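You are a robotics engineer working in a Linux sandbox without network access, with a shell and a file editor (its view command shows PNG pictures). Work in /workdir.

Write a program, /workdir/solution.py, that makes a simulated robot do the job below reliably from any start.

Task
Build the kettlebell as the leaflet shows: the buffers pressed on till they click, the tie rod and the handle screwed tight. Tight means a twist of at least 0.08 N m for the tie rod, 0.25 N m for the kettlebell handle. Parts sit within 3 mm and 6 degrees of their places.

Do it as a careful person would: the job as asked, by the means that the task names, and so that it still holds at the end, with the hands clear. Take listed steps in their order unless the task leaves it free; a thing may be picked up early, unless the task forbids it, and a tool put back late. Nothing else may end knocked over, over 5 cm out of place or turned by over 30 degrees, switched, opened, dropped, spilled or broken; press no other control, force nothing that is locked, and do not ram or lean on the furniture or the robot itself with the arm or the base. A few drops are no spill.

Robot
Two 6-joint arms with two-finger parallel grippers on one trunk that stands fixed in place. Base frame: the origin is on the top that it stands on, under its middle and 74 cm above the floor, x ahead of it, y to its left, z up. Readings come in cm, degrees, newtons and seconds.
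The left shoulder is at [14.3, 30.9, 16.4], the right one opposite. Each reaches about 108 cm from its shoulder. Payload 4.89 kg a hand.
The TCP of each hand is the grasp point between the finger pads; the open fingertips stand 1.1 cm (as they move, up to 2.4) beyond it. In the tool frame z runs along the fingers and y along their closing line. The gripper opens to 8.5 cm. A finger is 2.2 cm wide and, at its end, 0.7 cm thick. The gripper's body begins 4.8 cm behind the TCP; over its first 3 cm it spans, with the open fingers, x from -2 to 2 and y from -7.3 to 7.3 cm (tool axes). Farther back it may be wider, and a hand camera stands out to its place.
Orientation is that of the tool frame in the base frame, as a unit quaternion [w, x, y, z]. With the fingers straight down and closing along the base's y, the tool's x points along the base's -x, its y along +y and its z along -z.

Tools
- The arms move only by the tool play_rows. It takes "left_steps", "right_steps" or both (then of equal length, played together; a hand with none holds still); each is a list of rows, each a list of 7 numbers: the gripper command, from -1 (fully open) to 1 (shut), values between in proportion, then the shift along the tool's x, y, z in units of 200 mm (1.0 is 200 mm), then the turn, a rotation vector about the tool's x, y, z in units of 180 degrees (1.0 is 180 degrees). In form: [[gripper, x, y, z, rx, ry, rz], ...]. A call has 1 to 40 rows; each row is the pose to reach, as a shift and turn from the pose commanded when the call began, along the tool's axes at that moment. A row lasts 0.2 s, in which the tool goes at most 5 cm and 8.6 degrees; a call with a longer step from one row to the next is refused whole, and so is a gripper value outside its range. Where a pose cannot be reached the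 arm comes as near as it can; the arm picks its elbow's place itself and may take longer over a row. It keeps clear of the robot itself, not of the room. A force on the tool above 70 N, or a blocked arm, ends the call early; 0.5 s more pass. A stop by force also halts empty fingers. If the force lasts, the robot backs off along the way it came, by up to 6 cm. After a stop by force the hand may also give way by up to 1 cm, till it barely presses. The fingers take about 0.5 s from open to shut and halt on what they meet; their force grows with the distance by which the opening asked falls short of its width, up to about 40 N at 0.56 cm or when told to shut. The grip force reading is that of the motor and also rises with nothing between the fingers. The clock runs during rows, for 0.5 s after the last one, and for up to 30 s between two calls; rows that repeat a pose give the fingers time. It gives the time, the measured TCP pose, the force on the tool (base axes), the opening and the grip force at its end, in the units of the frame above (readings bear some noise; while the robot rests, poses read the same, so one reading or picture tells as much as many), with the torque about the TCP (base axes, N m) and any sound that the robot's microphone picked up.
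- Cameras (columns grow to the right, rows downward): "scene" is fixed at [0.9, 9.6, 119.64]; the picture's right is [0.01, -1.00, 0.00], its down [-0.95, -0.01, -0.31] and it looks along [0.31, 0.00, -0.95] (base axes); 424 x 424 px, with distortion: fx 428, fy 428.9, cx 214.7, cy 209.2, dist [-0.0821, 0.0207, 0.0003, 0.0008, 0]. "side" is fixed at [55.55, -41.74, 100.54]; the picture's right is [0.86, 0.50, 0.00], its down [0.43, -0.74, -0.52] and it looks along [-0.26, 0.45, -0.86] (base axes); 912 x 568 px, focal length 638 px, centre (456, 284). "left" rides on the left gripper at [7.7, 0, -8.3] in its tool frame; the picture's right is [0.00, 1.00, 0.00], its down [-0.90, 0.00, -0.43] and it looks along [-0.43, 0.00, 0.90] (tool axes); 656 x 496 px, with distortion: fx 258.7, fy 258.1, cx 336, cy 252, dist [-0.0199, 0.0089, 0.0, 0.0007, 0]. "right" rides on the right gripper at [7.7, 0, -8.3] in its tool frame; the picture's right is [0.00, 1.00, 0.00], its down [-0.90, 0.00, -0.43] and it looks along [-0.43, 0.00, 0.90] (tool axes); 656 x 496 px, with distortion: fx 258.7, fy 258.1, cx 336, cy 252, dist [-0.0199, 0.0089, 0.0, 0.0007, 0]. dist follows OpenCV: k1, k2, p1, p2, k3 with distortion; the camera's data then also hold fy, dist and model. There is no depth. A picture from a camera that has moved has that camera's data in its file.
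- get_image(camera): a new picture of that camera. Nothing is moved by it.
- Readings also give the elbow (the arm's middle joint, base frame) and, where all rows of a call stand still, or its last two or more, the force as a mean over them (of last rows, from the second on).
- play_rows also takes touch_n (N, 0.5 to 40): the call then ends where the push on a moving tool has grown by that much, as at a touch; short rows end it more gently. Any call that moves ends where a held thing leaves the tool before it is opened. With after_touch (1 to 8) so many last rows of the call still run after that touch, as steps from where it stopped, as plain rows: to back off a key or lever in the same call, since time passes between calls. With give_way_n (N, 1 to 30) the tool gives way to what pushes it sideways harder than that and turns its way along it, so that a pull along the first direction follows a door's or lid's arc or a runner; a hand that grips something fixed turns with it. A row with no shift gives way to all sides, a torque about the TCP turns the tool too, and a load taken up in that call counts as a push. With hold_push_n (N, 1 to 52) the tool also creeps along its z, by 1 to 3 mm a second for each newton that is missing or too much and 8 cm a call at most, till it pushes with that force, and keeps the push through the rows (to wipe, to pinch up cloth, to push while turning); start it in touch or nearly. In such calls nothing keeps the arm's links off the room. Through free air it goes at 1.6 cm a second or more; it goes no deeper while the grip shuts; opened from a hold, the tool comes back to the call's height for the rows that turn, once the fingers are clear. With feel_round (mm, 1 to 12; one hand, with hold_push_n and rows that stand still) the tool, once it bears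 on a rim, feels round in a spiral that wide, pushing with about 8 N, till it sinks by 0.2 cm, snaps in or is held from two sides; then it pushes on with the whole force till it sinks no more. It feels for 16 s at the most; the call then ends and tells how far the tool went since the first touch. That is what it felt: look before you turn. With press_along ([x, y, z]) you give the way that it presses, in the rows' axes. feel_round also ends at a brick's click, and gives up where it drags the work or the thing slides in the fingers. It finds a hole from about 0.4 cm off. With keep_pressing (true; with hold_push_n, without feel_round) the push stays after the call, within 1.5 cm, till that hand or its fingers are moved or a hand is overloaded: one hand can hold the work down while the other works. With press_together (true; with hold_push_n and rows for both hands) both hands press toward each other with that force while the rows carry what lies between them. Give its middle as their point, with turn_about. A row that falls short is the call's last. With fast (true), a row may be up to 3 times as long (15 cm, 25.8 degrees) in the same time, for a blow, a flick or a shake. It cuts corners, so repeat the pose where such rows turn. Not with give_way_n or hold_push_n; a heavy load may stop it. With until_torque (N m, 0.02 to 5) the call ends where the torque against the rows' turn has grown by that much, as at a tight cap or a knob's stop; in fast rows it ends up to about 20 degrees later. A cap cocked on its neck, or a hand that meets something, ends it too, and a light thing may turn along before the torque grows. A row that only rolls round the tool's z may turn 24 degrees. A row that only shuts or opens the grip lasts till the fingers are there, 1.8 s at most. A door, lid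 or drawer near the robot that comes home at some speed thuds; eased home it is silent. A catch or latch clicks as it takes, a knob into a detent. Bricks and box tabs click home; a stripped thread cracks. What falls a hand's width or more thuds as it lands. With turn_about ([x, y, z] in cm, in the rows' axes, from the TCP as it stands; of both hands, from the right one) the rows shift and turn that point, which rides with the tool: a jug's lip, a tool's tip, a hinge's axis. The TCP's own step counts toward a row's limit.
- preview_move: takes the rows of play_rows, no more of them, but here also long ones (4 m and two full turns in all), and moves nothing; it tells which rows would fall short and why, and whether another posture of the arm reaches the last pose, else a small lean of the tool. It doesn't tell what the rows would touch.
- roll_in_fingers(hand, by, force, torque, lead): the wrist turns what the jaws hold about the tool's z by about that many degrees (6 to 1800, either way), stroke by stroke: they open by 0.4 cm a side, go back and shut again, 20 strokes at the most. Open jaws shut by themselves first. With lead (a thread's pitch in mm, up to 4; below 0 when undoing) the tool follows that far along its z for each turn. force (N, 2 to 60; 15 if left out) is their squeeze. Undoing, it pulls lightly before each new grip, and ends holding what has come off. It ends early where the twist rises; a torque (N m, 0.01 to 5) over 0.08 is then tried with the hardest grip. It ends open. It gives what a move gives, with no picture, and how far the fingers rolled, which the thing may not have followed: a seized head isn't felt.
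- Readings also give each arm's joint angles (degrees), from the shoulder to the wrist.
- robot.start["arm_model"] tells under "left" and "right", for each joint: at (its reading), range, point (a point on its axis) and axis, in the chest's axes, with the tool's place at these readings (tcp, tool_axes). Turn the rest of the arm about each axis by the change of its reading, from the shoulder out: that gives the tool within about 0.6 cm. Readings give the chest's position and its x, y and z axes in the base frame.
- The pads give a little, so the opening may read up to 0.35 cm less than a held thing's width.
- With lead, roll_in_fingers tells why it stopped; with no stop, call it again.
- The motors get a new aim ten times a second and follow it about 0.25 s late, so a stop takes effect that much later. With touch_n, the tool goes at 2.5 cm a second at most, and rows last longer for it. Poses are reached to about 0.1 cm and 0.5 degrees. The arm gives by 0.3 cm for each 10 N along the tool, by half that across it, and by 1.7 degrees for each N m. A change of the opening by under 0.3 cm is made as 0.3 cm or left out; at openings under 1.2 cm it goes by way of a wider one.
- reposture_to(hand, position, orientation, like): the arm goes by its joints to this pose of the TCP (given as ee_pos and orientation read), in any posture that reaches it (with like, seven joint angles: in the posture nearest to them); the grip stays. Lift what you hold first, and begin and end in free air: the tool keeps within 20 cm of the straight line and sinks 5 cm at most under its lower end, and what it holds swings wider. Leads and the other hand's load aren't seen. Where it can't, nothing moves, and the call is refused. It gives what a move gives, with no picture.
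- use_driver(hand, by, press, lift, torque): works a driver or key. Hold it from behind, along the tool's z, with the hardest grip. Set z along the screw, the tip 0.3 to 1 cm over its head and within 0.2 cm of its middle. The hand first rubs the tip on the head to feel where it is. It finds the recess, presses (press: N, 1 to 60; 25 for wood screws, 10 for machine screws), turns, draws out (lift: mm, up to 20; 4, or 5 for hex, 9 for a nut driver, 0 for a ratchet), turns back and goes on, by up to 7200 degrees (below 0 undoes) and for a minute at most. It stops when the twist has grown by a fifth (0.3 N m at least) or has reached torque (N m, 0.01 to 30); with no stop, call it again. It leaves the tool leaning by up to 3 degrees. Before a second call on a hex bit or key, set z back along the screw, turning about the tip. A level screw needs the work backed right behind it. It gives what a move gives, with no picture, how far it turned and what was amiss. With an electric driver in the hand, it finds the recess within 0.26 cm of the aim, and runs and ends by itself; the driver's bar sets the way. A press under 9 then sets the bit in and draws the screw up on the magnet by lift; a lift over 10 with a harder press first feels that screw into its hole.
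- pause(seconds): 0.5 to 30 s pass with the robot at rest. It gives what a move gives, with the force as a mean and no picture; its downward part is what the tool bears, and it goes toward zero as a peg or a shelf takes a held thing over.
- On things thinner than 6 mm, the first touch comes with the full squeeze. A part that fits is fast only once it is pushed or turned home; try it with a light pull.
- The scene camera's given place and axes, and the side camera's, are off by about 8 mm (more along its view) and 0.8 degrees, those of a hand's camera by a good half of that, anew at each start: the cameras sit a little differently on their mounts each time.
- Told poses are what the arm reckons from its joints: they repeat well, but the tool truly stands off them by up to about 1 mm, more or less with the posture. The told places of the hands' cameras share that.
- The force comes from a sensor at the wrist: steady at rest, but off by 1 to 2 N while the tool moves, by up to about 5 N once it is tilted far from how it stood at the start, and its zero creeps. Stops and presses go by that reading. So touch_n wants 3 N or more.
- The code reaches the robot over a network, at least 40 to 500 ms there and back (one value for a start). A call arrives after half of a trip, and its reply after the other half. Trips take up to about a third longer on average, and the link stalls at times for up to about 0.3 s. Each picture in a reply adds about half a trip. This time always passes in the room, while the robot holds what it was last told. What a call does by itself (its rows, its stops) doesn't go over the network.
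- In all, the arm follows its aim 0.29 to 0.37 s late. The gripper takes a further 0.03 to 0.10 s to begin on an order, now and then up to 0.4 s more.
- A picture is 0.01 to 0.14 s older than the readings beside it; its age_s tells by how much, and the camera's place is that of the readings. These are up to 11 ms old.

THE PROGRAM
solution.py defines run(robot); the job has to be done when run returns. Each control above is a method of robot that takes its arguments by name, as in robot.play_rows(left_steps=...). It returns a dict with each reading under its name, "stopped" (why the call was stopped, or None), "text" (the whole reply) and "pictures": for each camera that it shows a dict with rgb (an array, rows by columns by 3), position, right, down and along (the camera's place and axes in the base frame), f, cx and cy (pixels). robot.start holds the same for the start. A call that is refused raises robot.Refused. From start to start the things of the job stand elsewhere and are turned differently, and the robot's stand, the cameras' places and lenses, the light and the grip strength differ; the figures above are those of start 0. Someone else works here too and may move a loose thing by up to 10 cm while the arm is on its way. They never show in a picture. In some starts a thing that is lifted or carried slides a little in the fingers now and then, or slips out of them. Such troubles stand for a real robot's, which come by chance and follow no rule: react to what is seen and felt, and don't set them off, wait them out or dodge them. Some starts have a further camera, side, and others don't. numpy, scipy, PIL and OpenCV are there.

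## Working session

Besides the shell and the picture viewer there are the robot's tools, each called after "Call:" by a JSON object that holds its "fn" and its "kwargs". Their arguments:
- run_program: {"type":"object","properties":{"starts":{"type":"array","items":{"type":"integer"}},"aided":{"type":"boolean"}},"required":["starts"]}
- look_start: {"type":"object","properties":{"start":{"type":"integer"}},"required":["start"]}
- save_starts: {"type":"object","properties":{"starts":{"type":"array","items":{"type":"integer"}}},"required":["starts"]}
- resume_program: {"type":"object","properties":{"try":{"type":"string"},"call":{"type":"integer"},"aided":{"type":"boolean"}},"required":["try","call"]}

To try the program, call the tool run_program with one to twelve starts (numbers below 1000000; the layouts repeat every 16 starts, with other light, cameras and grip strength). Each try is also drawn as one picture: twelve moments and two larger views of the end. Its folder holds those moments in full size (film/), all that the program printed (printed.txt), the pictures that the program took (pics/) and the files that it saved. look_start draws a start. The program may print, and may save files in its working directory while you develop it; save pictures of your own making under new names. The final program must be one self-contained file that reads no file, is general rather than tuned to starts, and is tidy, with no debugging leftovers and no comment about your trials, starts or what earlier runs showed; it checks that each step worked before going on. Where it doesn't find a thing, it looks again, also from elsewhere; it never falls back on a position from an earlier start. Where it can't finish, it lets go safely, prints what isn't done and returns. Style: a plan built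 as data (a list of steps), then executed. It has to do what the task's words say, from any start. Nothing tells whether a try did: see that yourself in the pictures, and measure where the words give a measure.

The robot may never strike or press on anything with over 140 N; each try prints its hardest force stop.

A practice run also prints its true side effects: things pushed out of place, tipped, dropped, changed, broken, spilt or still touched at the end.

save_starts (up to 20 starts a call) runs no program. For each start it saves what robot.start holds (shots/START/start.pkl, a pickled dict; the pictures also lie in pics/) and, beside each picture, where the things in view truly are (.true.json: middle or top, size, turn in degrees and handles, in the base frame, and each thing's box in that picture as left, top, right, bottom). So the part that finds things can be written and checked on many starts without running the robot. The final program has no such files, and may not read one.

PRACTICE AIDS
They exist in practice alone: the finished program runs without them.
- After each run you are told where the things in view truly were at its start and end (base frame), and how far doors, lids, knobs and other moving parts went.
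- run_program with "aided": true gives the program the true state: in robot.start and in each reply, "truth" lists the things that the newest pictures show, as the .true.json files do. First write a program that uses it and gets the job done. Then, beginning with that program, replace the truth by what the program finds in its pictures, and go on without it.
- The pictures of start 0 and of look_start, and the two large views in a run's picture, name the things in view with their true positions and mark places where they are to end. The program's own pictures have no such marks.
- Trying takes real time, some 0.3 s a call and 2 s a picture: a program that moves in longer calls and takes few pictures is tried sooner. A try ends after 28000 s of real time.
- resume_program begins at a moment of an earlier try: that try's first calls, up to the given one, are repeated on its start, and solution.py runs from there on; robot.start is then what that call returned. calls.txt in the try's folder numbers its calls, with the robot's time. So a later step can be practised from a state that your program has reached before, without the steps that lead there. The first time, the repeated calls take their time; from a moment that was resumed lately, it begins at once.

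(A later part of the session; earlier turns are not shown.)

Call:
{"fn": "run_program", "kwargs": {"starts": [72,73,74,75,76,77,78,79,80,81,82,83]}}

```text
start 72: the program ran to its end; ended at 1133 s after 541 calls; force stops 0; side effects: none; picture: runs/043_start72/film.png
truly, at the start (base frame, cm): kettlebell base middle [33.8, 0.7, 3.3], turned 22.0 degrees; weight carrier middle [41.5, 19.9, 2.8], turned -91.0 degrees; steel weight middle [16.9, 9.6, 3.8], turned 31.0 degrees; steel weight middle [35.8, 36.5, 3.8], turned 43.0 degrees; steel weight middle [36.2, 30.2, 3.8], turned 125.0 degrees; steel weight middle [32.2, 42.9, 3.8], turned -132.0 degrees; steel weight middle [30.6, 20.6, 3.8], turned 125.0 degrees; steel weight middle [13.4, -1.8, 3.8], turned 164.0 degrees; top shell middle [40.3, -24.4, 5.0], turned -89.0 degrees; rubber buffer middle [16.7, 16.8, 0.6], turned -76.0 degrees; rubber buffer middle [25.1, -17.9, 0.6], turned 134.0 degrees; rubber buffer middle [27.9, -24.8, 0.6], turned -73.0 degrees; rubber buffer middle [7.8, -2.0, 0.6], turned 122.0 degrees; rubber buffer middle [27.8, 15.2, 0.6], turned 111.0 degrees; rubber buffer middle [9.9, -9.9, 0.6], turned -1.0 degrees; tie rod middle [30.5, -13.5, 8.2], turned -90.0 degrees
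truly, at the end (base frame, cm): kettlebell base middle [33.8, 0.7, 3.3], turned 22.0 degrees; weight carrier middle [33.8, 0.7, 5.2], turned -97.0 degrees; steel weight middle [30.0, -0.8, 6.2], turned -34.0 degrees; steel weight middle [30.5, 3.2, 6.2], turned 11.0 degrees; steel weight middle [34.3, 4.8, 6.2], turned 15.0 degrees; steel weight middle [33.3, -3.3, 6.2], turned 148.0 degrees; steel weight middle [37.6, 2.3, 6.2], turned -166.0 degrees; steel weight middle [37.1, -1.8, 6.2], turned -138.0 degrees; top shell middle [33.8, 0.7, 10.9], turned -96.0 degrees; rubber buffer middle [30.5, 3.2, 9.9], turned -22.0 degrees; rubber buffer middle [33.3, -3.3, 9.9], turned 128.0 degrees; rubber buffer middle [34.3, 4.8, 9.9], turned -83.0 degrees; rubber buffer middle [37.1, -1.8, 9.9], turned 24.0 degrees; rubber buffer middle [37.6, 2.3, 9.9], turned 149.0 degrees; rubber buffer middle [30.0, -0.8, 9.9], turned 51.0 degrees; tie rod middle [33.8, 0.7, 9.2], turned -99.0 degrees
The kettlebell is built.
calls 541 cpu 29

start 73: the program ran to its end; ended at 1293 s after 535 calls; force stops 0; side effects: none; picture: runs/043_start73/film.png
truly, at the start (base frame, cm): kettlebell base middle [34.1, -0.5, 3.3], turned -167.0 degrees; weight carrier middle [39.1, 20.4, 2.8], turned -95.0 degrees; steel weight middle [30.2, 32.9, 3.8], turned -140.0 degrees; steel weight middle [40.8, 43.4, 3.8], turned -20.0 degrees; steel weight middle [44.4, 35.1, 3.8], turned 68.0 degrees; steel weight middle [10.0, 16.4, 3.8], turned 54.0 degrees; steel weight middle [25.4, 40.7, 3.8], turned -52.0 degrees; steel weight middle [19.1, 10.7, 3.8], turned 179.0 degrees; top shell middle [41.5, -25.0, 5.0], turned -90.0 degrees; rubber buffer middle [47.8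, 9.7, 0.6], turned -66.0 degrees; rubber buffer middle [37.9, -13.5, 0.6], turned -59.0 degrees; rubber buffer middle [14.1, -30.4, 0.6], turned 32.0 degrees; rubber buffer middle [28.9, 15.8, 0.6], turned -42.0 degrees; rubber buffer middle [20.3, -3.7, 0.6], turned 93.0 degrees; rubber buffer middle [24.6, -24.1, 0.6], turned -7.0 degrees; tie rod middle [30.5, -13.5, 8.2], turned -90.0 degrees
truly, at the end (base frame, cm): kettlebell base middle [34.1, -0.5, 3.3], turned -168.0 degrees; weight carrier middle [34.2, -0.5, 5.2], turned -107.0 degrees; steel weight middle [30.2, -1.4, 6.2], turned 128.0 degrees; steel weight middle [32.9, -4.4, 6.2], turned -39.0 degrees; steel weight middle [38.1, 0.4, 6.2], turned -36.0 degrees; steel weight middle [31.4, 2.5, 6.2], turned 99.0 degrees; steel weight middle [36.9, -3.5, 6.2], turned -9.0 degrees; steel weight middle [35.3, 3.4, 6.2], turned 163.0 degrees; top shell middle [34.1, -0.5, 10.9], turned -62.0 degrees; rubber buffer middle [32.9, -4.4, 9.9], turned -84.0 degrees; rubber buffer middle [30.2, -1.4, 9.9], turned -92.0 degrees; rubber buffer middle [36.9, -3.5, 9.9], turned 30.0 degrees; rubber buffer middle [38.1, 0.4, 9.9], turned 13.0 degrees; rubber buffer middle [31.4, 2.5, 9.9], turned 91.0 degrees; rubber buffer middle [35.3, 3.4, 9.9], turned -26.0 degrees; tie rod middle [34.1, -0.5, 9.2], turned -71.0 degrees
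Trying again: the arm fell short
The kettlebell is built.
calls 535 cpu 32

start 74: the program ran to its end; ended at 1494 s after 609 calls; force stops 0; side effects: none; picture: runs/043_start74/film.png
truly, at the start (base frame, cm): kettlebell base middle [28.6, -3.3, 3.3], turned 17.0 degrees; weight carrier middle [37.9, 15.5, 2.8], turned -83.0 degrees; steel weight middle [20.7, 34.2, 3.8], turned 56.0 degrees; steel weight middle [22.5, 11.9, 3.8], turned 92.0 degrees; steel weight middle [41.8, 25.7, 3.8], turned 90.0 degrees; steel weight middle [30.1, 39.9, 3.8], turned -140.0 degrees; steel weight middle [28.3, 29.9, 3.8], turned -32.0 degrees; steel weight middle [15.8, 24.0, 3.8], turned -19.0 degrees; top shell middle [36.3, -28.6, 5.0], turned -90.0 degrees; rubber buffer middle [41.7, -14.4, 0.6], turned -88.0 degrees; rubber buffer middle [11.8, 6.7, 0.6], turned -46.0 degrees; rubber buffer middle [17.4, -21.7, 0.6], turned -161.0 degrees; rubber buffer middle [9.2, -18.5, 0.6], turned 116.0 degrees; rubber buffer middle [20.5, -29.7, 0.6], turned -66.0 degrees; rubber buffer middle [27.1, -45.1, 0.6], turned 140.0 degrees; tie rod middle [25.5, -18.5, 8.2], turned -90.0 degrees
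truly, at the end (base frame, cm): kettlebell base middle [28.6, -3.3, 3.3], turned 17.0 degrees; weight carrier middle [28.6, -3.2, 5.2], turned -103.0 degrees; steel weight middle [31.6, -6.1, 6.2], turned 75.0 degrees; steel weight middle [32.6, -2.1, 6.2], turned 22.0 degrees; steel weight middle [25.6, -0.5, 6.2], turned 109.0 degrees; steel weight middle [27.7, -7.3, 6.2], turned 106.0 degrees; steel weight middle [24.7, -4.5, 6.2], turned -162.0 degrees; steel weight middle [29.6, 0.7, 6.2], turned 48.0 degrees; top shell middle [28.7, -3.2, 10.9], turned -73.0 degrees; rubber buffer middle [25.6, -0.5, 9.9], turned -64.0 degrees; rubber buffer middle [31.6, -6.1, 9.9], turned 0.0 degrees; rubber buffer middle [24.7, -4.5, 9.9], turned -129.0 degrees; rubber buffer middle [32.6, -2.1, 9.9], turned -161.0 degrees; rubber buffer middle [29.6, 0.7, 9.9], turned -13.0 degrees; rubber buffer middle [27.7, -7.3, 9.9], turned -144.0 degrees; tie rod middle [28.6, -3.3, 9.2], turned -87.0 degrees
The kettlebell is built.
calls 609 cpu 121

start 75: the program ran to its end; ended at 1129 s after 533 calls; force stops 0; side effects: none; picture: runs/043_start75/film.png
truly, at the start (base frame, cm): kettlebell base middle [34.4, 11.2, 3.3], turned 175.0 degrees; weight carrier middle [28.5, 31.2, 2.8], turned -73.0 degrees; steel weight middle [16.3, 51.1, 3.8], turned -110.0 degrees; steel weight middle [35.4, 44.0, 3.8], turned 52.0 degrees; steel weight middle [32.7, 58.6, 3.8], turned -125.0 degrees; steel weight middle [32.0, 49.8, 3.8], turned -95.0 degrees; steel weight middle [51.5, 43.7, 3.8], turned 173.0 degrees; steel weight middle [23.0, -4.5, 3.8], turned 90.0 degrees; top shell middle [43.8, -32.4, 5.0], turned 112.0 degrees; rubber buffer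 middle [12.7, 10.9, 0.6], turned -158.0 degrees; rubber buffer middle [45.5, -10.4, 0.6], turned -176.0 degrees; rubber buffer middle [17.4, 29.5, 0.6], turned -152.0 degrees; rubber buffer middle [40.9, -7.8, 0.6], turned 11.0 degrees; rubber buffer middle [37.3, -0.7, 0.6], turned 72.0 degrees; rubber buffer middle [48.1, 5.0, 0.6], turned -30.0 degrees; tie rod middle [30.5, -3.5, 8.2], turned -90.0 degrees
truly, at the end (base frame, cm): kettlebell base middle [34.5, 11.2, 3.3], turned 175.0 degrees; weight carrier middle [34.4, 11.2, 5.2], turned -65.0 degrees; steel weight middle [38.5, 10.9, 6.2], turned 157.0 degrees; steel weight middle [32.7, 15.0, 6.2], turned -54.0 degrees; steel weight middle [30.4, 11.6, 6.2], turned 143.0 degrees; steel weight middle [32.1, 7.9, 6.2], turned -129.0 degrees; steel weight middle [36.8, 14.6, 6.2], turned 81.0 degrees; steel weight middle [36.2, 7.5, 6.2], turned 57.0 degrees; top shell middle [34.4, 11.3, 10.9], turned -116.0 degrees; rubber buffer middle [36.8, 14.6, 9.9], turned 170.0 degrees; rubber buffer middle [30.4, 11.6, 9.9], turned -76.0 degrees; rubber buffer middle [32.7, 15.0, 9.9], turned -139.0 degrees; rubber buffer middle [32.1, 7.9, 9.9], turned 113.0 degrees; rubber buffer middle [36.2, 7.5, 9.9], turned 24.0 degrees; rubber buffer middle [38.5, 10.9, 9.9], turned 41.0 degrees; tie rod middle [34.5, 11.2, 9.2], turned -77.0 degrees
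The kettlebell is built.
calls 533 cpu 33

start 76: the program ran to its end; ended at 1224 s after 562 calls; force stops 0; side effects: none; picture: runs/043_start76/film.png
truly, at the start (base frame, cm): kettlebell base middle [41.0, -5.6, 3.3], turned -90.0 degrees; weight carrier middle [48.6, 31.1, 2.8], turned -175.0 degrees; steel weight middle [19.1, 36.2, 3.8], turned -160.0 degrees; steel weight middle [26.7, 44.4, 3.8], turned 172.0 degrees; steel weight middle [24.8, 18.4, 3.8], turned -21.0 degrees; steel weight middle [34.1, 33.0, 3.8], turned 57.0 degrees; steel weight middle [24.3, 11.0, 3.8], turned -54.0 degrees; steel weight middle [27.8, -1.4, 3.8], turned 108.0 degrees; top shell middle [41.5, -30.0, 5.0], turned -90.0 degrees; rubber buffer middle [25.1, -9.6, 0.6], turned 7.0 degrees; rubber buffer middle [24.9, -24.3, 0.6], turned -104.0 degrees; rubber buffer middle [25.7, 3.9, 0.6], turned -100.0 degrees; rubber buffer middle [31.1, 8.0, 0.6], turned 10.0 degrees; rubber buffer middle [40.7, -46.2, 0.6], turned -161.0 degrees; rubber buffer middle [17.6, -3.3, 0.6], turned -109.0 degrees; tie rod middle [30.5, -18.5, 8.2], turned -90.0 degrees
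truly, at the end (base frame, cm): kettlebell base middle [40.9, -5.6, 3.3], turned -90.0 degrees; weight carrier middle [40.9, -5.6, 5.2], turned 150.0 degrees; steel weight middle [44.4, -7.6, 6.2], turned -174.0 degrees; steel weight middle [40.9, -9.7, 6.2], turned 83.0 degrees; steel weight middle [37.3, -3.6, 6.2], turned 25.0 degrees; steel weight middle [37.4, -7.7, 6.2], turned -1.0 degrees; steel weight middle [40.9, -1.5, 6.2], turned -97.0 degrees; steel weight middle [44.4, -3.5, 6.2], turned 52.0 degrees; top shell middle [40.9, -5.6, 10.9], turned -90.0 degrees; rubber buffer middle [37.4, -7.7, 9.9], turned 68.0 degrees; rubber buffer middle [44.4, -7.6, 9.9], turned -135.0 degrees; rubber buffer middle [44.4, -3.5, 9.9], turned -37.0 degrees; rubber buffer middle [40.9, -1.5, 9.9], turned 41.0 degrees; rubber buffer middle [40.9, -9.7, 9.9], turned -41.0 degrees; rubber buffer middle [37.3, -3.6, 9.9], turned -93.0 degrees; tie rod middle [40.9, -5.6, 9.2], turned -77.0 degrees
Trying again: the part slipped out of the fingers
The kettlebell is built.
calls 562 cpu 43

start 77: the program ran to its end; ended at 1228 s after 552 calls; force stops 0; side effects: none; picture: runs/043_start77/film.png
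truly, at the start (base frame, cm): kettlebell base middle [31.1, 3.6, 3.3], turned 89.0 degrees; weight carrier middle [40.0, 21.1, 2.8], turned 86.0 degrees; steel weight middle [42.9, 32.6, 3.8], turned 114.0 degrees; steel weight middle [52.6, 44.7, 3.8], turned -104.0 degrees; steel weight middle [35.4, 39.2, 3.8], turned -33.0 degrees; steel weight middle [28.0, 17.7, 3.8], turned -145.0 degrees; steel weight middle [25.9, 39.0, 3.8], turned 96.0 degrees; steel weight middle [16.3, 16.7, 3.8], turned 134.0 degrees; top shell middle [41.5, -25.0, 5.0], turned -90.0 degrees; rubber buffer middle [29.2, 31.5, 0.6], turned -7.0 degrees; rubber buffer middle [17.4, 6.6, 0.6], turned -90.0 degrees; rubber buffer middle [6.4, -16.3, 0.6], turned -156.0 degrees; rubber buffer middle [23.2, -8.2, 0.6], turned -101.0 degrees; rubber buffer middle [22.8, -15.0, 0.6], turned -25.0 degrees; rubber buffer middle [44.3, 1.7, 0.6], turned -155.0 degrees; tie rod middle [30.5, -13.5, 8.2], turned -90.0 degrees
truly, at the end (base frame, cm): kettlebell base middle [31.1, 3.6, 3.3], turned 88.0 degrees; weight carrier middle [31.1, 3.6, 5.2], turned 89.0 degrees; steel weight middle [31.2, 7.7, 6.2], turned -6.0 degrees; steel weight middle [34.5, 1.5, 6.2], turned -162.0 degrees; steel weight middle [27.6, 5.7, 6.2], turned -152.0 degrees; steel weight middle [34.7, 5.5, 6.2], turned -82.0 degrees; steel weight middle [31.0, -0.5, 6.2], turned 98.0 degrees; steel weight middle [27.5, 1.6, 6.2], turned 75.0 degrees; top shell middle [31.1, 3.5, 10.9], turned -32.0 degrees; rubber buffer middle [34.7, 5.5, 9.9], turned -74.0 degrees; rubber buffer middle [31.2, 7.7, 9.9], turned -45.0 degrees; rubber buffer middle [34.5, 1.5, 9.9], turned 44.0 degrees; rubber buffer middle [27.6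, 5.7, 9.9], turned -54.0 degrees; rubber buffer middle [27.5, 1.6, 9.9], turned 33.0 degrees; rubber buffer middle [31.0, -0.5, 9.9], turned 170.0 degrees; tie rod middle [31.1, 3.6, 9.2], turned -77.0 degrees
The kettlebell is built.
calls 552 cpu 38

start 78: the program ran to its end; ended at 1124 s after 548 calls; force stops 0; side effects: none; picture: runs/043_start78/film.png
truly, at the start (base frame, cm): kettlebell base middle [37.3, -3.2, 3.3], turned 177.0 degrees; weight carrier middle [34.0, 16.7, 2.8], turned 12.0 degrees; steel weight middle [36.7, 42.9, 3.8], turned 151.0 degrees; steel weight middle [34.9, 33.4, 3.8], turned 157.0 degrees; steel weight middle [26.5, 31.5, 3.8], turned 10.0 degrees; steel weight middle [48.1, 22.5, 3.8], turned 171.0 degrees; steel weight middle [9.1, 9.8, 3.8], turned -2.0 degrees; steel weight middle [22.5, -18.3, 3.8], turned -130.0 degrees; top shell middle [41.5, -30.0, 5.0], turned -90.0 degrees; rubber buffer middle [17.7, 8.8, 0.6], turned -87.0 degrees; rubber buffer middle [36.7, -15.0, 0.6], turned 108.0 degrees; rubber buffer middle [15.2, 2.8, 0.6], turned -123.0 degrees; rubber buffer middle [27.9, -38.7, 0.6], turned -111.0 degrees; rubber buffer middle [13.3, -11.1, 0.6], turned 119.0 degrees; rubber buffer middle [34.6, -42.3, 0.6], turned -34.0 degrees; tie rod middle [30.5, -18.5, 8.2], turned -90.0 degrees
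truly, at the end (base frame, cm): kettlebell base middle [37.2, -3.1, 3.3], turned 176.0 degrees; weight carrier middle [37.2, -3.1, 5.2], turned -4.0 degrees; steel weight middle [38.9, -6.7, 6.2], turned 131.0 degrees; steel weight middle [35.4, 0.6, 6.2], turned -177.0 degrees; steel weight middle [34.8, -6.4, 6.2], turned 53.0 degrees; steel weight middle [39.5, 0.3, 6.2], turned -28.0 degrees; top shell middle [37.2, -3.1, 10.9], turned -81.0 degrees; rubber buffer middle [41.3, -3.4, 9.9], turned -76.0 degrees; rubber buffer middle [34.8, -6.4, 9.9], turned -1.0 degrees; rubber buffer middle [38.9, -6.7, 9.9], turned 129.0 degrees; rubber buffer middle [33.1, -2.8, 9.9], turned -21.0 degrees; rubber buffer middle [39.5, 0.3, 9.9], turned -171.0 degrees; rubber buffer middle [35.4, 0.6, 9.9], turned -38.0 degrees; tie rod middle [37.2, -3.1, 9.2], turned -85.0 degrees; kettlebell handle middle [37.2, -3.1, 21.5], turned -168.0 degrees; leaflet middle [61.3, -4.4, 13.3], turned -90.0 degrees
The kettlebell is built.
calls 548 cpu 36

start 79: the program ran to its end; ended at 1001 s after 542 calls; force stops 0; side effects: none; picture: runs/043_start79/film.png
truly, at the start (base frame, cm): kettlebell base middle [35.3, 10.7, 3.3], turned -90.0 degrees; weight carrier middle [40.2, 29.4, 2.8], turned -65.0 degrees; steel weight middle [37.2, 52.2, 3.8], turned -65.0 degrees; steel weight middle [15.4, 30.6, 3.8], turned 79.0 degrees; steel weight middle [29.4, 60.2, 3.8], turned -169.0 degrees; steel weight middle [44.1, 58.8, 3.8], turned 51.0 degrees; steel weight middle [48.7, 43.0, 3.8], turned -50.0 degrees; steel weight middle [28.6, 23.3, 3.8], turned 119.0 degrees; top shell middle [43.6, -24.4, 5.0], turned 122.0 degrees; rubber buffer middle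 [21.9, 40.1, 0.6], turned -145.0 degrees; rubber buffer middle [37.1, -5.6, 0.6], turned 81.0 degrees; rubber buffer middle [45.4, -2.3, 0.6], turned -164.0 degrees; rubber buffer middle [25.8, -1.3, 0.6], turned -145.0 degrees; rubber buffer middle [23.5, 5.0, 0.6], turned -17.0 degrees; rubber buffer middle [13.0, 8.7, 0.6], turned 37.0 degrees; tie rod middle [30.5, -3.5, 8.2], turned -90.0 degrees
truly, at the end (base frame, cm): kettlebell base middle [35.4, 10.7, 3.3], turned -90.0 degrees; weight carrier middle [35.4, 10.8, 5.2], turned -91.0 degrees; steel weight middle [31.8, 12.8, 6.2], turned 161.0 degrees; steel weight middle [38.9, 8.7, 6.2], turned 19.0 degrees; steel weight middle [31.8, 8.7, 6.2], turned 112.0 degrees; steel weight middle [35.3, 6.6, 6.2], turned 52.0 degrees; steel weight middle [38.9, 12.8, 6.2], turned -135.0 degrees; steel weight middle [35.4, 14.8, 6.2], turned -165.0 degrees; top shell middle [43.6, -24.4, 5.0], turned 122.0 degrees; rubber buffer middle [21.9, 40.1, 0.6], turned -145.0 degrees; rubber buffer middle [38.0, -9.9, 0.6], turned 71.0 degrees; rubber buffer middle [38.9, 12.8, 9.9], turned 140.0 degrees; rubber buffer middle [25.8, -1.3, 0.6], turned -145.0 degrees; rubber buffer middle [31.8, 12.8, 9.9], turned -16.0 degrees; rubber buffer middle [35.4, 14.8, 9.9], turned 35.0 degrees; tie rod middle [30.5, -3.5, 8.2], turned -90.0 degrees
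Trying again: the fingers missed the buffer
Trying again: the fingers met something at the buffer
Trying again: the seat of the buffer is out of reach
Trying again: the seat of the buffer is out of reach
Trying again: the seat of the buffer is out of reach
Trying again: the seat of the buffer is out of reach
Trying again: the seat of the buffer is out of reach
Trying again: the seat of the buffer is out of reach
Trying again: the seat of the buffer is out of reach
Trying again: the seat of the buffer is out of reach
Trying again: the seat of the buffer is out of reach
Trying again: the seat of the buffer is out of reach
Trying again: the seat of the buffer is out of reach
Trying again: the seat of the buffer is out of reach
Trying again: the seat of the buffer is out of reach
Trying again: the seat of the buffer is out of reach
Stopped: the seat of the buffer is out of reach. Not done: press buffer 4 on its weight; press buffer 5 on its weight; press buffer 6 on its weight; stand the tie rod in the carrier; screw the tie rod tight; put on the top shell; start the handle on the thread; screw the handle tight; take the hands clear
calls 542 cpu 107

start 80: the program ran to its end; ended at 1219 s after 575 calls; force stops 0; side effects: none; picture: runs/043_start80/film.png
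truly, at the start (base frame, cm): kettlebell base middle [28.9, 9.8, 3.3], turned 11.0 degrees; weight carrier middle [35.7, 37.5, 2.8], turned -114.0 degrees; steel weight middle [9.7, 13.5, 3.8], turned -171.0 degrees; steel weight middle [7.4, 28.4, 3.8], turned -151.0 degrees; steel weight middle [21.2, 46.7, 3.8], turned -27.0 degrees; steel weight middle [33.4, 49.7, 3.8], turned 128.0 degrees; steel weight middle [25.1, 24.8, 3.8], turned -177.0 degrees; steel weight middle [38.6, 56.5, 3.8], turned -100.0 degrees; top shell middle [36.4, -18.4, 5.0], turned -88.0 degrees; rubber buffer middle [43.0, 17.4, 0.6], turned 137.0 degrees; rubber buffer middle [19.0, -8.2, 0.6], turned -120.0 degrees; rubber buffer middle [37.5, -4.5, 0.6], turned 34.0 degrees; rubber buffer middle [12.5, -2.8, 0.6], turned 15.0 degrees; rubber buffer middle [13.8, 4.4, 0.6], turned -145.0 degrees; rubber buffer middle [44.9, 6.4, 0.6], turned -37.0 degrees; tie rod middle [30.5, -3.5, 8.2], turned -90.0 degrees
truly, at the end (base frame, cm): kettlebell base middle [28.9, 9.8, 3.3], turned 11.0 degrees; weight carrier middle [28.9, 9.9, 5.2], turned -109.0 degrees; steel weight middle [32.9, 10.6, 6.2], turned -67.0 degrees; steel weight middle [31.6, 6.7, 6.2], turned 161.0 degrees; steel weight middle [27.6, 5.9, 6.2], turned 0.0 degrees; steel weight middle [24.9, 9.0, 6.2], turned 51.0 degrees; steel weight middle [30.2, 13.7, 6.2], turned 76.0 degrees; steel weight middle [26.2, 12.9, 6.2], turned 123.0 degrees; top shell middle [29.0, 9.8, 10.9], turned -107.0 degrees; rubber buffer middle [32.9, 10.6, 9.9], turned -173.0 degrees; rubber buffer middle [30.2, 13.7, 9.9], turned -18.0 degrees; rubber buffer middle [24.9, 9.0, 9.9], turned 109.0 degrees; rubber buffer middle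 [31.6, 6.7, 9.9], turned -49.0 degrees; rubber buffer middle [27.6, 5.9, 9.9], turned 106.0 degrees; rubber buffer middle [26.2, 12.9, 9.9], turned -12.0 degrees; tie rod middle [28.9, 9.8, 9.2], turned -56.0 degrees
The kettlebell is built.
calls 575 cpu 47

start 81: the program ran to its end; ended at 1273 s after 587 calls; force stops 0; side effects: none; picture: runs/043_start81/film.png
truly, at the start (base frame, cm): kettlebell base middle [38.0, 4.0, 3.3], turned -75.0 degrees; weight carrier middle [39.3, 22.7, 2.8], turned -84.0 degrees; steel weight middle [38.5, 56.4, 3.8], turned 38.0 degrees; steel weight middle [49.5, 40.4, 3.8], turned -144.0 degrees; steel weight middle [26.7, 20.4, 3.8], turned 114.0 degrees; steel weight middle [43.7, 47.8, 3.8], turned -131.0 degrees; steel weight middle [31.0, 47.0, 3.8], turned 157.0 degrees; steel weight middle [12.2, 8.9, 3.8], turned 105.0 degrees; top shell middle [38.5, -22.7, 5.0], turned -119.0 degrees; rubber buffer middle [28.2, 34.7, 0.6], turned 148.0 degrees; rubber buffer middle [10.3, 18.0, 0.6], turned -119.0 degrees; rubber buffer middle [18.9, 8.0, 0.6], turned -132.0 degrees; rubber buffer middle [18.5, -3.2, 0.6], turned 151.0 degrees; rubber buffer middle [5.4, -17.8, 0.6], turned -116.0 degrees; rubber buffer middle [22.6, -31.9, 0.6], turned 157.0 degrees; tie rod middle [30.5, -8.5, 8.2], turned -90.0 degrees
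truly, at the end (base frame, cm): kettlebell base middle [38.0, 4.0, 3.3], turned -75.0 degrees; weight carrier middle [37.9, 4.0, 5.2], turned -74.0 degrees; steel weight middle [41.9, 2.9, 6.2], turned -75.0 degrees; steel weight middle [34.0, 5.0, 6.2], turned -110.0 degrees; steel weight middle [40.8, 6.9, 6.2], turned 162.0 degrees; steel weight middle [35.1, 1.1, 6.2], turned 97.0 degrees; steel weight middle [39.1, 0.0, 6.2], turned -3.0 degrees; steel weight middle [36.9, 7.9, 6.2], turned -146.0 degrees; top shell middle [38.0, 4.0, 10.9], turned -134.0 degrees; rubber buffer middle [39.1, 0.0, 9.9], turned 164.0 degrees; rubber buffer middle [36.9, 7.9, 9.9], turned -41.0 degrees; rubber buffer middle [40.8, 6.9, 9.9], turned -116.0 degrees; rubber buffer middle [34.0, 5.0, 9.9], turned 113.0 degrees; tie rod middle [38.0, 4.0, 9.2], turned -31.0 degrees; kettlebell handle middle [38.0, 4.0, 21.5], turned -158.0 degrees; leaflet middle [61.7, 5.5, 13.3], turned -90.0 degrees
Trying again: the part slipped out of the fingers
Trying again: the part slipped out of the fingers
The kettlebell is built.
calls 587 cpu 44

start 82: the program ran to its end; ended at 1359 s after 593 calls; force stops 0; side effects: none; picture: runs/043_start82/film.png
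truly, at the start (base frame, cm): kettlebell base middle [34.6, -6.9, 3.3], turned -93.0 degrees; weight carrier middle [32.8, 16.5, 2.8], turned 108.0 degrees; steel weight middle [29.1, 36.5, 3.8], turned -127.0 degrees; steel weight middle [14.0, 27.8, 3.8], turned 76.0 degrees; steel weight middle [21.3, 24.0, 3.8], turned -135.0 degrees; steel weight middle [20.1, -1.6, 3.8], turned 68.0 degrees; steel weight middle [23.0, 42.5, 3.8], turned 79.0 degrees; steel weight middle [43.9, 46.9, 3.8], turned 1.0 degrees; top shell middle [32.2, -32.0, 5.0], turned 93.0 degrees; rubber buffer middle [14.1, 5.8, 0.6], turned 112.0 degrees; rubber buffer middle [23.0, 5.8, 0.6], turned 180.0 degrees; rubber buffer middle [12.3, -13.7, 0.6], turned -140.0 degrees; rubber buffer middle [11.5, -2.4, 0.6], turned 10.0 degrees; rubber buffer middle [4.8, -23.3, 0.6], turned 127.0 degrees; rubber buffer middle [30.8, -18.6, 0.6], turned 83.0 degrees; tie rod middle [25.5, -18.5, 8.2], turned -90.0 degrees
truly, at the end (base frame, cm): kettlebell base middle [34.6, -6.9, 3.3], turned -93.0 degrees; weight carrier middle [34.6, -6.9, 5.2], turned 88.0 degrees; steel weight middle [31.1, -4.7, 6.2], turned -66.0 degrees; steel weight middle [34.8, -2.8, 6.2], turned -137.0 degrees; steel weight middle [38.2, -5.0, 6.2], turned 172.0 degrees; steel weight middle [34.4, -11.0, 6.2], turned 123.0 degrees; steel weight middle [38.1, -9.1, 6.2], turned -29.0 degrees; top shell middle [34.5, -6.9, 10.9], turned 105.0 degrees; rubber buffer middle [30.9, -8.8, 9.9], turned 151.0 degrees; rubber buffer middle [38.2, -5.0, 9.9], turned -122.0 degrees; rubber buffer middle [34.8, -2.8, 9.9], turned -82.0 degrees; rubber buffer middle [34.4, -11.0, 9.9], turned 69.0 degrees; rubber buffer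 middle [31.1, -4.7, 9.9], turned 170.0 degrees; rubber buffer middle [38.1, -9.1, 9.9], turned -22.0 degrees; tie rod middle [34.6, -6.9, 9.2], turned -92.0 degrees; kettlebell handle middle [34.6, -6.9, 21.5], turned 106.0 degrees
Trying again: the fingers missed the shell
The kettlebell is built.
calls 593 cpu 47

start 83: the program ran to its end; ended at 1038 s after 518 calls; force stops 0; side effects: none; picture: runs/043_start83/film.png
truly, at the start (base frame, cm): kettlebell base middle [36.9, -6.6, 3.3], turned -93.0 degrees; weight carrier middle [36.1, 12.5, 2.8], turned -19.0 degrees; steel weight middle [25.5, 31.3, 3.8], turned -64.0 degrees; steel weight middle [19.2, -0.6, 3.8], turned 114.0 degrees; steel weight middle [25.2, 46.7, 3.8], turned 55.0 degrees; steel weight middle [9.4, -6.2, 3.8], turned -149.0 degrees; steel weight middle [23.5, 23.4, 3.8], turned 44.0 degrees; steel weight middle [45.8, 33.3, 3.8], turned -57.0 degrees; top shell middle [41.5, -30.0, 5.0], turned -90.0 degrees; rubber buffer middle [16.6, -16.4, 0.6], turned -67.0 degrees; rubber buffer middle [17.2, -22.5, 0.6], turned -66.0 degrees; rubber buffer middle [17.7, -27.8, 0.6], turned -113.0 degrees; rubber buffer middle [22.8, -20.0, 0.6], turned -2.0 degrees; rubber buffer middle [24.5, -12.0, 0.6], turned 179.0 degrees; rubber buffer middle [28.9, -30.4, 0.6], turned -154.0 degrees; tie rod middle [30.5, -18.5, 8.2], turned -90.0 degrees
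truly, at the end (base frame, cm): kettlebell base middle [36.9, -6.6, 3.3], turned -93.0 degrees; weight carrier middle [36.9, -6.6, 5.2], turned -32.0 degrees; steel weight middle [40.5, -4.7, 6.2], turned 57.0 degrees; steel weight middle [40.4, -8.8, 6.2], turned -21.0 degrees; steel weight middle [37.1, -2.5, 6.2], turned 11.0 degrees; top shell middle [36.9, -6.6, 10.9], turned -63.0 degrees; rubber buffer middle [37.1, -2.5, 9.9], turned 7.0 degrees; rubber buffer middle [33.3, -8.5, 9.9], turned 6.0 degrees; rubber buffer middle [33.5, -4.4, 9.9], turned -161.0 degrees; rubber buffer middle [36.7, -10.7, 9.9], turned 40.0 degrees; rubber buffer middle [40.4, -8.8, 9.9], turned 172.0 degrees; rubber buffer middle [40.5, -4.7, 9.9], turned 158.0 degrees; tie rod middle [36.9, -6.6, 9.2], turned -75.0 degrees; kettlebell handle middle [36.9, -6.6, 21.5], turned 117.0 degrees; leaflet middle [61.1, -6.7, 13.3], turned -89.0 degrees
The kettlebell is built.
calls 518 cpu 31
```

```bash
cd /workdir && grep -n "press_buffer\|NoWay\|Setback\|> bring\|> take\|> put_down\|PREVIEW" runs/043_start79/log.txt | cut -c1-220 | sed -n 18,90p
```

```text
403:  NoWay right <[15.4  30.57 18.7 ] yaw 15.0 lean 180.0> there is no free way
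404:  NoWay right <[15.4  30.57 18.7 ] yaw 60.0 lean 180.0> there is no free way
408:  > take right weight<[15.4  30.57  0.  ] yaw 0.0 lean 0.0> rank 15 False
421:  > put_down right []
429:  > take right weight<[26. 26.  0.] yaw 0.2 lean 0.0> rank 0 False
476:===== press_buffer (0,) call 214
477:> bring buffer [4.1 0.  9.3] [0, 180] f
479:  > take right buffer<[45.45 -2.26  0.  ] yaw 0.0 lean 0.0> rank 0 False
540:===== press_buffer (1,) call 243
541:> bring buffer [2.05 3.55 9.3 ] [60, 240] f
543:  > take right buffer<[13.    8.65  0.  ] yaw 0.0 lean 0.0> rank 0 False
602:===== press_buffer (2,) call 270
603:> bring buffer [-2.05  3.55  9.3 ] [120, 300] f
605:  > take right buffer<[23.51  4.97  0.  ] yaw 0.0 lean 0.0> rank 0 False
664:===== press_buffer (3,) call 297
665:> bring buffer [-4.1  0.   9.3] [180, 360] f
667:  > take right buffer<[37.1  -5.63  0.  ] yaw 0.0 lean 0.0> rank 0 False
685:    ! Setback the fingers missed the buffer
686:  ! Setback the fingers missed the buffer
710:> bring buffer [-4.1  0.   9.3] [180, 360] f
712:  > take right buffer<[25.74 -1.31  0.  ] yaw 0.0 lean 0.0> rank 0 False
723:    ! Setback the fingers met something at the buffer
724:  ! Setback the fingers met something at the buffer
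746:> bring buffer [-4.1  0.   9.3] [180, 360] f
748:  > take right buffer<[ 36.81 -12.33   0.  ] yaw 0.0 lean 0.0> rank 0 False
765:  ! NoWay the seat of the buffer is out of reach
767:  > put_down right
775:> bring buffer [-4.1  0.   9.3] [180, 360] f
777:  > take right buffer<[ 38. -10.   0.] yaw -0.2 lean 0.0> rank 0 False
794:  ! NoWay the seat of the buffer is out of reach
797:  > put_down right
805:> bring buffer [-4.1  0.   9.3] [180, 360] f
807:  > take right buffer<[ 38. -10.   0.] yaw 0.2 lean 0.0> rank 0 False
824:  ! NoWay the seat of the buffer is out of reach
826:  > put_down right
834:> bring buffer [-4.1  0.   9.3] [180, 360] f
836:  > take right buffer<[ 38. -10.   0.] yaw -0.0 lean 0.0> rank 0 False
853:  ! NoWay the seat of the buffer is out of reach
855:  > put_down right
863:> bring buffer [-4.1  0.   9.3] [180, 360] f
865:  > take right buffer<[ 38. -10.   0.] yaw 0.3 lean 0.0> rank 0 False
882:  ! NoWay the seat of the buffer is out of reach
884:  > put_down right
892:> bring buffer [-4.1  0.   9.3] [180, 360] f
894:  > take right buffer<[ 38. -10.   0.] yaw -0.3 lean 0.0> rank 0 False
911:  ! NoWay the seat of the buffer is out of reach
913:  > put_down right
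921:> bring buffer [-4.1  0.   9.3] [180, 360] f
923:  > take right buffer<[ 38. -10.   0.] yaw -0.0 lean 0.0> rank 0 False
940:  ! NoWay the seat of the buffer is out of reach
942:  > put_down right
950:> bring buffer [-4.1  0.   9.3] [180, 360] f
952:  > take right buffer<[ 38. -10.   0.] yaw -0.2 lean 0.0> rank 0 False
969:  ! NoWay the seat of the buffer is out of reach
971:  > put_down right
979:> bring buffer [-4.1  0.   9.3] [180, 360] f
981:  > take right buffer<[ 38. -10.   0.] yaw -0.0 lean 0.0> rank 0 False
998:  ! NoWay the seat of the buffer is out of reach
1000:  > put_down right
1008:> bring buffer [-4.1  0.   9.3] [180, 360] f
1010:  > take right buffer<[ 38. -10.   0.] yaw 0.2 lean 0.0> rank 0 False
1027:  ! NoWay the seat of the buffer is out of reach
1029:  > put_down right
1037:> bring buffer [-4.1  0.   9.3] [180, 360] f
1039:  > take right buffer<[ 38. -10.   0.] yaw -0.0 lean 0.0> rank 0 False
1056:  ! NoWay the seat of the buffer is out of reach
1058:  > put_down right
1066:> bring buffer [-4.1  0.   9.3] [180, 360] f
1068:  > take right buffer<[ 38. -10.   0.] yaw -0.2 lean 0.0> rank 0 False
1085:  ! NoWay the seat of the buffer is out of reach
1087:  > put_down right
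1095:> bring buffer [-4.1  0.   9.3] [180, 360] f
1097:  > take right buffer<[ 38. -10.   0.] yaw -0.0 lean 0.0> rank 0 False
```

View /workdir/runs/043_start79/film.png

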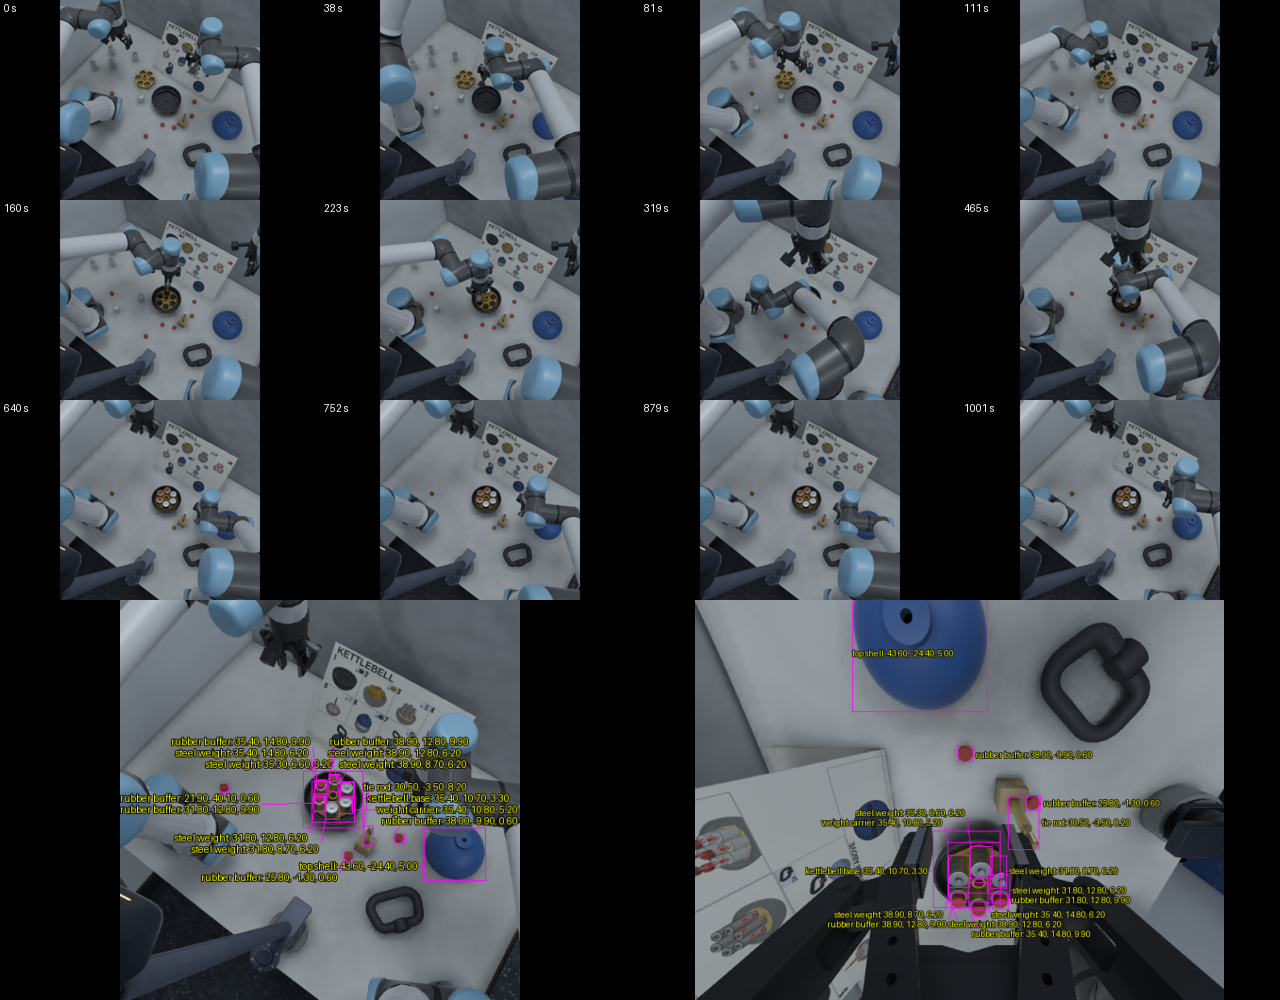

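```bash
cd /workdir && cat src/p3.py
```

```text
# ---------------------------------------------------------------- driving the arms

ROW_SHIFT, ROW_TURN, ROWS_PER_CALL = 4.5, 8.0, 20
POSE_NOISE = np.diag([0.04] * 3 + [math.radians(0.22)] * 3) ** 2


class Arms:
    """Plays poses as rows. Rows count from the commanded pose, which no reading tells,
    so a Kalman filter keeps track of it (the aim)."""

    def __init__(self, robot):
        self.robot, self.reading = robot, robot.start
        self.aim, self.doubt = {}, {}
        self.clicks = 0   # the fits that were heard to click home, less those that popped off again
        self.grip = {hand: 1 - 2 * min(self.opening(hand) / FULL_OPENING, 1) for hand in HANDS}
        for hand in HANDS:
            self.reset_aim(hand)

    def pose(self, hand):
        w, *xyz = self.reading[hand + "_orientation"]
        return Pose(self.reading[hand + "_ee_pos"], Rotation.from_quat([*xyz, w]).as_matrix())

    def joints(self, hand):
        return np.delete(self.reading[hand + "_joint angles"], 2)

    def opening(self, hand):
        return self.reading[hand + "_width"]

    def force(self, hand):
        return np.array(self.reading[hand + "_force"])

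    def torque(self, hand):
        return np.array(self.reading[hand + "_torque"])

    def reset_aim(self, hand):
        self.aim[hand], self.doubt[hand] = self.pose(hand), 2 * POSE_NOISE

    def advance_aim(self, hand, target, free):
        carry = np.eye(6)
        carry[:3, 3:] = np.cross(np.eye(3), target.p - self.aim[hand].p).T
        doubt = carry @ self.doubt[hand] @ carry.T + 0.02 * POSE_NOISE
        if free:
            seen = self.pose(hand)
            miss = np.r_[seen.p - target.p, np.radians(turn_vector(seen.R @ target.R.T))]
            gain = doubt @ np.linalg.inv(doubt + POSE_NOISE)
            fix, doubt = gain @ miss, doubt - gain @ doubt
            target = Pose(target.p + fix[:3], turn(np.degrees(fix[3:])) @ target.R)
        self.aim[hand], self.doubt[hand] = target, doubt

    def rows(self, hand, poses):
        steps = (self.aim[hand].inverse() @ pose for pose in poses)
        return {hand + "_steps": [[self.grip[hand], *np.r_[step.p / 20, turn_vector(step.R) / 180].tolist()]
                                  for step in steps]}

    def reaches(self, hand, poses):
        return not poses or "fall short" not in self.robot.preview_move(**self.rows(hand, poses))["text"]

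    def play(self, hand, poses, free=True, **options):
        """One call; `free` says that the tool touches nothing. Returns why it stopped, or None."""
        self.reading = self.robot.play_rows(**self.rows(hand, poses), **options)
        start, stopped = self.aim[hand], self.reading["stopped"]
        heard = " ".join(re.findall(r"heard.*", self.reading["text"]))
        self.clicks += bool(re.search("snap|click", heard)) - ("pop" in heard)
        if stopped and "left the tool" in stopped:
            self.reset_aim(hand)
            raise Setback("the part slipped out of the fingers")
        distance, angle = self.pose(hand).gap(poses[-1])
        if stopped and "row's line" in stopped:
            way = poses[-1].p - start.p
            share = (self.pose(hand).p - start.p) @ way / max(way @ way, 1e-6)
            self.advance_aim(hand, start.toward(poses[-1], share), free=False)
        elif stopped or "hold_push_n" in options or "give_way_n" in options:
            self.reset_aim(hand)
        elif free and (distance > 0.8 or angle > 2.5):
            self.reset_aim(hand)
            raise NoWay("the arm fell short")
        else:
            self.advance_aim(hand, poses[-1], free)
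        return stopped

    def follow(self, hand, poses, **options):
        calls = math.ceil(len(poses) / ROWS_PER_CALL)
        for k in range(calls):
            stopped = self.play(hand, poses[k * len(poses) // calls:(k + 1) * len(poses) // calls],
                                **options)
            if stopped:
                return stopped
        return None

    def line(self, hand, target, step=ROW_SHIFT, **options):
        distance, angle = self.aim[hand].gap(target)
        count = max(1, math.ceil(max(distance / step, angle / ROW_TURN)))
        poses = [self.aim[hand].toward(target, k / count) for k in range(1, count + 1)]
        return self.follow(hand, poses + [target], **options)

    def move(self, hand, target, step=ROW_SHIFT, **options):
        """A line that has to be played to its end."""
        if self.line(hand, target, step, **options):
            raise Setback("the hand met something", self.pose(hand).p)

    def rise(self, hand, by):
        self.move(hand, self.aim[hand].raised(by), step=2.5)

    def jaws(self, hand, opening):
        """Opens the fingers to this width; 0 grips."""
        self.grip[hand] = 1 - 2 * opening / FULL_OPENING
        self.play(hand, [self.aim[hand]] * 2, free=False)

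    def roll(self, hand, **options):
        """Rolls what is between the fingers; returns how far, and whether it has come tight."""
        self.reading = self.robot.roll_in_fingers(hand=hand, **options)
        self.reset_aim(hand)
        return abs(self.reading.get("fingers rolled", 0)), "rose to the torque" in self.reading["text"]


def joint_line(a, b, step=4):
    return np.linspace(a, b, max(2, math.ceil(np.abs(b - a).max() / step) + 1))


def refuges():
    """Postures in which an idle arm can wait, with its hand high."""
    shapes = ((-35, 115, 80), (-15, 95, 80), (5, 75, 80), (25, 55, 80), (0, 50, 50), (10, 25, 125))
    return np.array([[q1, q2, q3, q4, 90, 0] for q1 in range(-75, 91, 15) for q2, q3, q4 in shapes], float)


@dataclass
class Way:
    """Tool poses that are free to go through, how good that way is, and what it is for."""
    hand: str
    poses: list
    merit: float
    purpose: object


def best_of(ways):
    return sorted(filter(None, ways), key=lambda way: -way.merit)[:40]


class Mover:
    """Finds and plays free paths, and has the other arm make way."""
    ARM_GAP, LEAST_BERTH, ROOM_GAP, THING_GAP, CLOSE_GAP, HIGH_FLOOR = 1.5, 2.5, 1.0, 2.0, 0.4, 18.0

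    def __init__(self, arms, obstacles):
        self.arms, self.obstacles = arms, obstacles
        self.room, self.floor = Room(), self.HIGH_FLOOR
        self.load = {hand: NO_BALLS for hand in HANDS}
        self.refuges = refuges()
        self.fixed = {hand: np.vstack([MAST, self.balls(OTHER[hand], np.zeros(6))[0, :COLUMN]])
                      for hand in HANDS}

    def balls(self, hand, q, opening=None):
        """An arm as it is now, or empty with this opening."""
        load = self.load[hand] if opening is None else NO_BALLS
        return arm_balls(hand, q, np.vstack([PALM, finger_balls(opening or self.arms.opening(hand)), load]))

    def standing(self, hand):
        return self.balls(hand, self.arms.joints(hand))[0]

    def slack(self, hand, q, opening=None, ignore=()):
        """For each posture, the spare room toward the robot, the room's bounds, the things and the
        floor of travel. Given an opening, it is that of a hand at work close to things."""
        balls = self.balls(hand, q, opening)
        moving = balls[:, COLUMN:]
        own = balls[:, WRIST + 2:, None] - balls[:, None, :FOREARM_END - 5] * [1, 1, 1, -1]
        robot = np.minimum((length(own[..., :3]) - own[..., 3]).min(axis=(1, 2)),
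                           ball_gaps(moving, self.fixed[hand]))
        things = ball_gaps(moving, self.obstacles(ignore)) - (self.CLOSE_GAP if opening else self.THING_GAP)
        height = (balls[..., 2] - balls[..., 3])[:, FOREARM_END:].min(axis=1)
        return np.c_[robot - self.ARM_GAP, self.room.gaps(moving) - self.ROOM_GAP, things,
                     20 * height if opening else height - self.floor]

    def way(self, hand, poses, opening=None, ignore=(), cost=0, purpose=None, snug=False):
        """The way through these poses, the better the roomier and nearer it is; None unless free.
        A snug way may all but graze the things."""
        postures = [joints_for(hand, pose) for pose in poses]
        if any(q is None for q in postures) or np.abs(np.diff(postures, axis=0)).max(initial=0) > 120:
            return None
        slack = self.slack(hand, np.array(postures), opening, ignore).min(axis=0)
        slack[-2] += snug * (self.CLOSE_GAP - 0.1)
        trip = np.abs(postures[0] - self.arms.joints(hand))
        merit = slack.clip(max=2.5).sum() - trip.max() / 150 - trip[1] / 100 - cost
        return Way(hand, poses, merit, purpose) if slack.min() >= 0 else None

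    def paths(self, hand, a, b):
        """Joint paths from a to b: straight, then over raised or drawn-in postures."""
        ends = tool_poses(hand, np.array([a, b]))
        yield joint_line(a, b)
        for rise in (3, 7, 12, 18, 26):
            top = max(end.p[2] for end in ends) + rise - 3
            vias = [joints_for(hand, end.raised(max(0, top - end.p[2]))) for end in ends]
            if all(via is not None for via in vias):
                middle = (vias[0] + vias[1]) / 2
                for bow in (0, 15, -15, 30, -30):
                    stops = [a, vias[0], middle + bow * np.array([0, 1, -1, 0, 0, 0]), vias[1], b]
                    yield np.vstack([joint_line(p, q)[:-1] for p, q in zip(stops, stops[1:])
                                     if np.abs(p - q).max() > 0.01] + [b])
        for via in self.refuges[np.argsort(np.abs(self.refuges - (a + b) / 2)[:, :3].sum(axis=1))]:
            via = np.r_[via[:5], (a[5] + b[5]) / 2]
            yield np.vstack([joint_line(a, via)[:-1], joint_line(via, b)])

    def route(self, hand, goal, avoid=None):
        """A free joint path to the goal, or None. No part of it is tighter than its ends."""
        start = self.arms.joints(hand)
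        ends = self.slack(hand, np.array([start, goal]))
        least = ends.min(axis=0).clip(max=0) - 0.3
        least[-2] = max(least[-2], -self.THING_GAP - 0.3)
        if ends[1, :-2].min() < -0.5:
            return None
        if avoid is not None and ball_gaps(self.balls(hand, goal), avoid)[0] < self.ARM_GAP:
            return None
        for path in self.paths(hand, start, goal):
            if np.any((path < JOINT_RANGE[0] - 3) | (path > JOINT_RANGE[1] + 3)):
                continue
            if np.all(self.slack(hand, path) >= least):
                gaps = [9] if avoid is None else ball_gaps(self.balls(hand, path), avoid)
                if min(gaps) >= min(self.ARM_GAP, gaps[0] - 0.3):
                    return path
        return None

    def hiding_places(self, hand, postures, berth=6):
        """The postures of the other arm that keep out of these, by a berth if they can; nearest first."""
        other = OTHER[hand]
        here = self.arms.joints(other)
        swept = self.balls(hand, postures).reshape(-1, 4)
        swept = swept[swept[:, 3] > 0.8]
        places = self.refuges[self.slack(other, self.refuges).min(axis=1) > 1]
        places[:, 5] = here[5]
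        places = np.vstack([here, places[np.argsort(np.abs(places - here)[:, :4].sum(axis=1))]])
        balls = self.balls(other, places)
        gaps = ball_gaps(balls[:, COLUMN:], swept)
        return places[gaps >= np.clip(gaps.max() - 0.3, self.LEAST_BERTH, berth)]

    def can_clear(self, way):
        return len(self.hiding_places(way.hand, [joints_for(way.hand, pose) for pose in way.poses])) > 0

    def make_way(self, hand, postures, berth=6):
        """Gets the other arm clear of these postures; returns whether that could be done."""
        other = OTHER[hand]
        for place in self.hiding_places(hand, postures, berth)[:6]:
            if np.allclose(place, self.arms.joints(other)):
                return True
            path = self.route(other, place, avoid=self.standing(hand))
            if path is not None:
                self.drive(other, path)
                return True
        return False

    def stand_off(self, hand):
        """Takes an arm well away from the other one."""
        self.make_way(OTHER[hand], self.arms.joints(OTHER[hand]), berth=20)

    def drive(self, hand, path):
        fine = np.vstack([joint_line(p, q, 0.4)[1:] for p, q in zip(path, path[1:])])
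        poses = tool_poses(hand, fine)
        rows, last = [], self.arms.aim[hand]
        for pose, after in zip(poses, poses[1:]):
            distance, angle = last.gap(after)
            if distance > ROW_SHIFT or angle > ROW_TURN:
                rows.append(last := pose)
        if self.arms.follow(hand, rows + [poses[-1]] * 2):
            raise Setback("the arm met something", self.arms.pose(hand).p)

    def travel(self, hand, target, then=(), past=False):
        """Takes the tool to a pose. The other arm makes way, for the poses in `then` too.
        Where it can't, or is to be passed where it stands, the path goes round it."""
        postures = [joints_for(hand, pose) for pose in (target, *then)]
        path = None if any(q is None for q in postures) else self.route(hand, postures[0])
        if path is not None and (past or not self.make_way(hand, np.vstack([path[3::2], *postures]))):
            clear = past or self.make_way(hand, np.array(postures))
            path = self.route(hand, postures[0], self.standing(OTHER[hand])) if clear else None
        if path is None:
            raise NoWay("there is no free way")
        try:
            self.drive(hand, path)
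        except NoWay:
            if not past:
                self.stand_off(OTHER[hand])
            raise

    def enter(self, ways, past=False):
        """Travels to the start of the best way that can be got to, and returns that way or None."""
        for way in best_of(ways):
            try:
                self.travel(way.hand, way.poses[0], way.poses[1:], past)
                if self.arms.reaches(way.hand, way.poses[1:]):
                    return way
            except NoWay:
                continue
        return None
```

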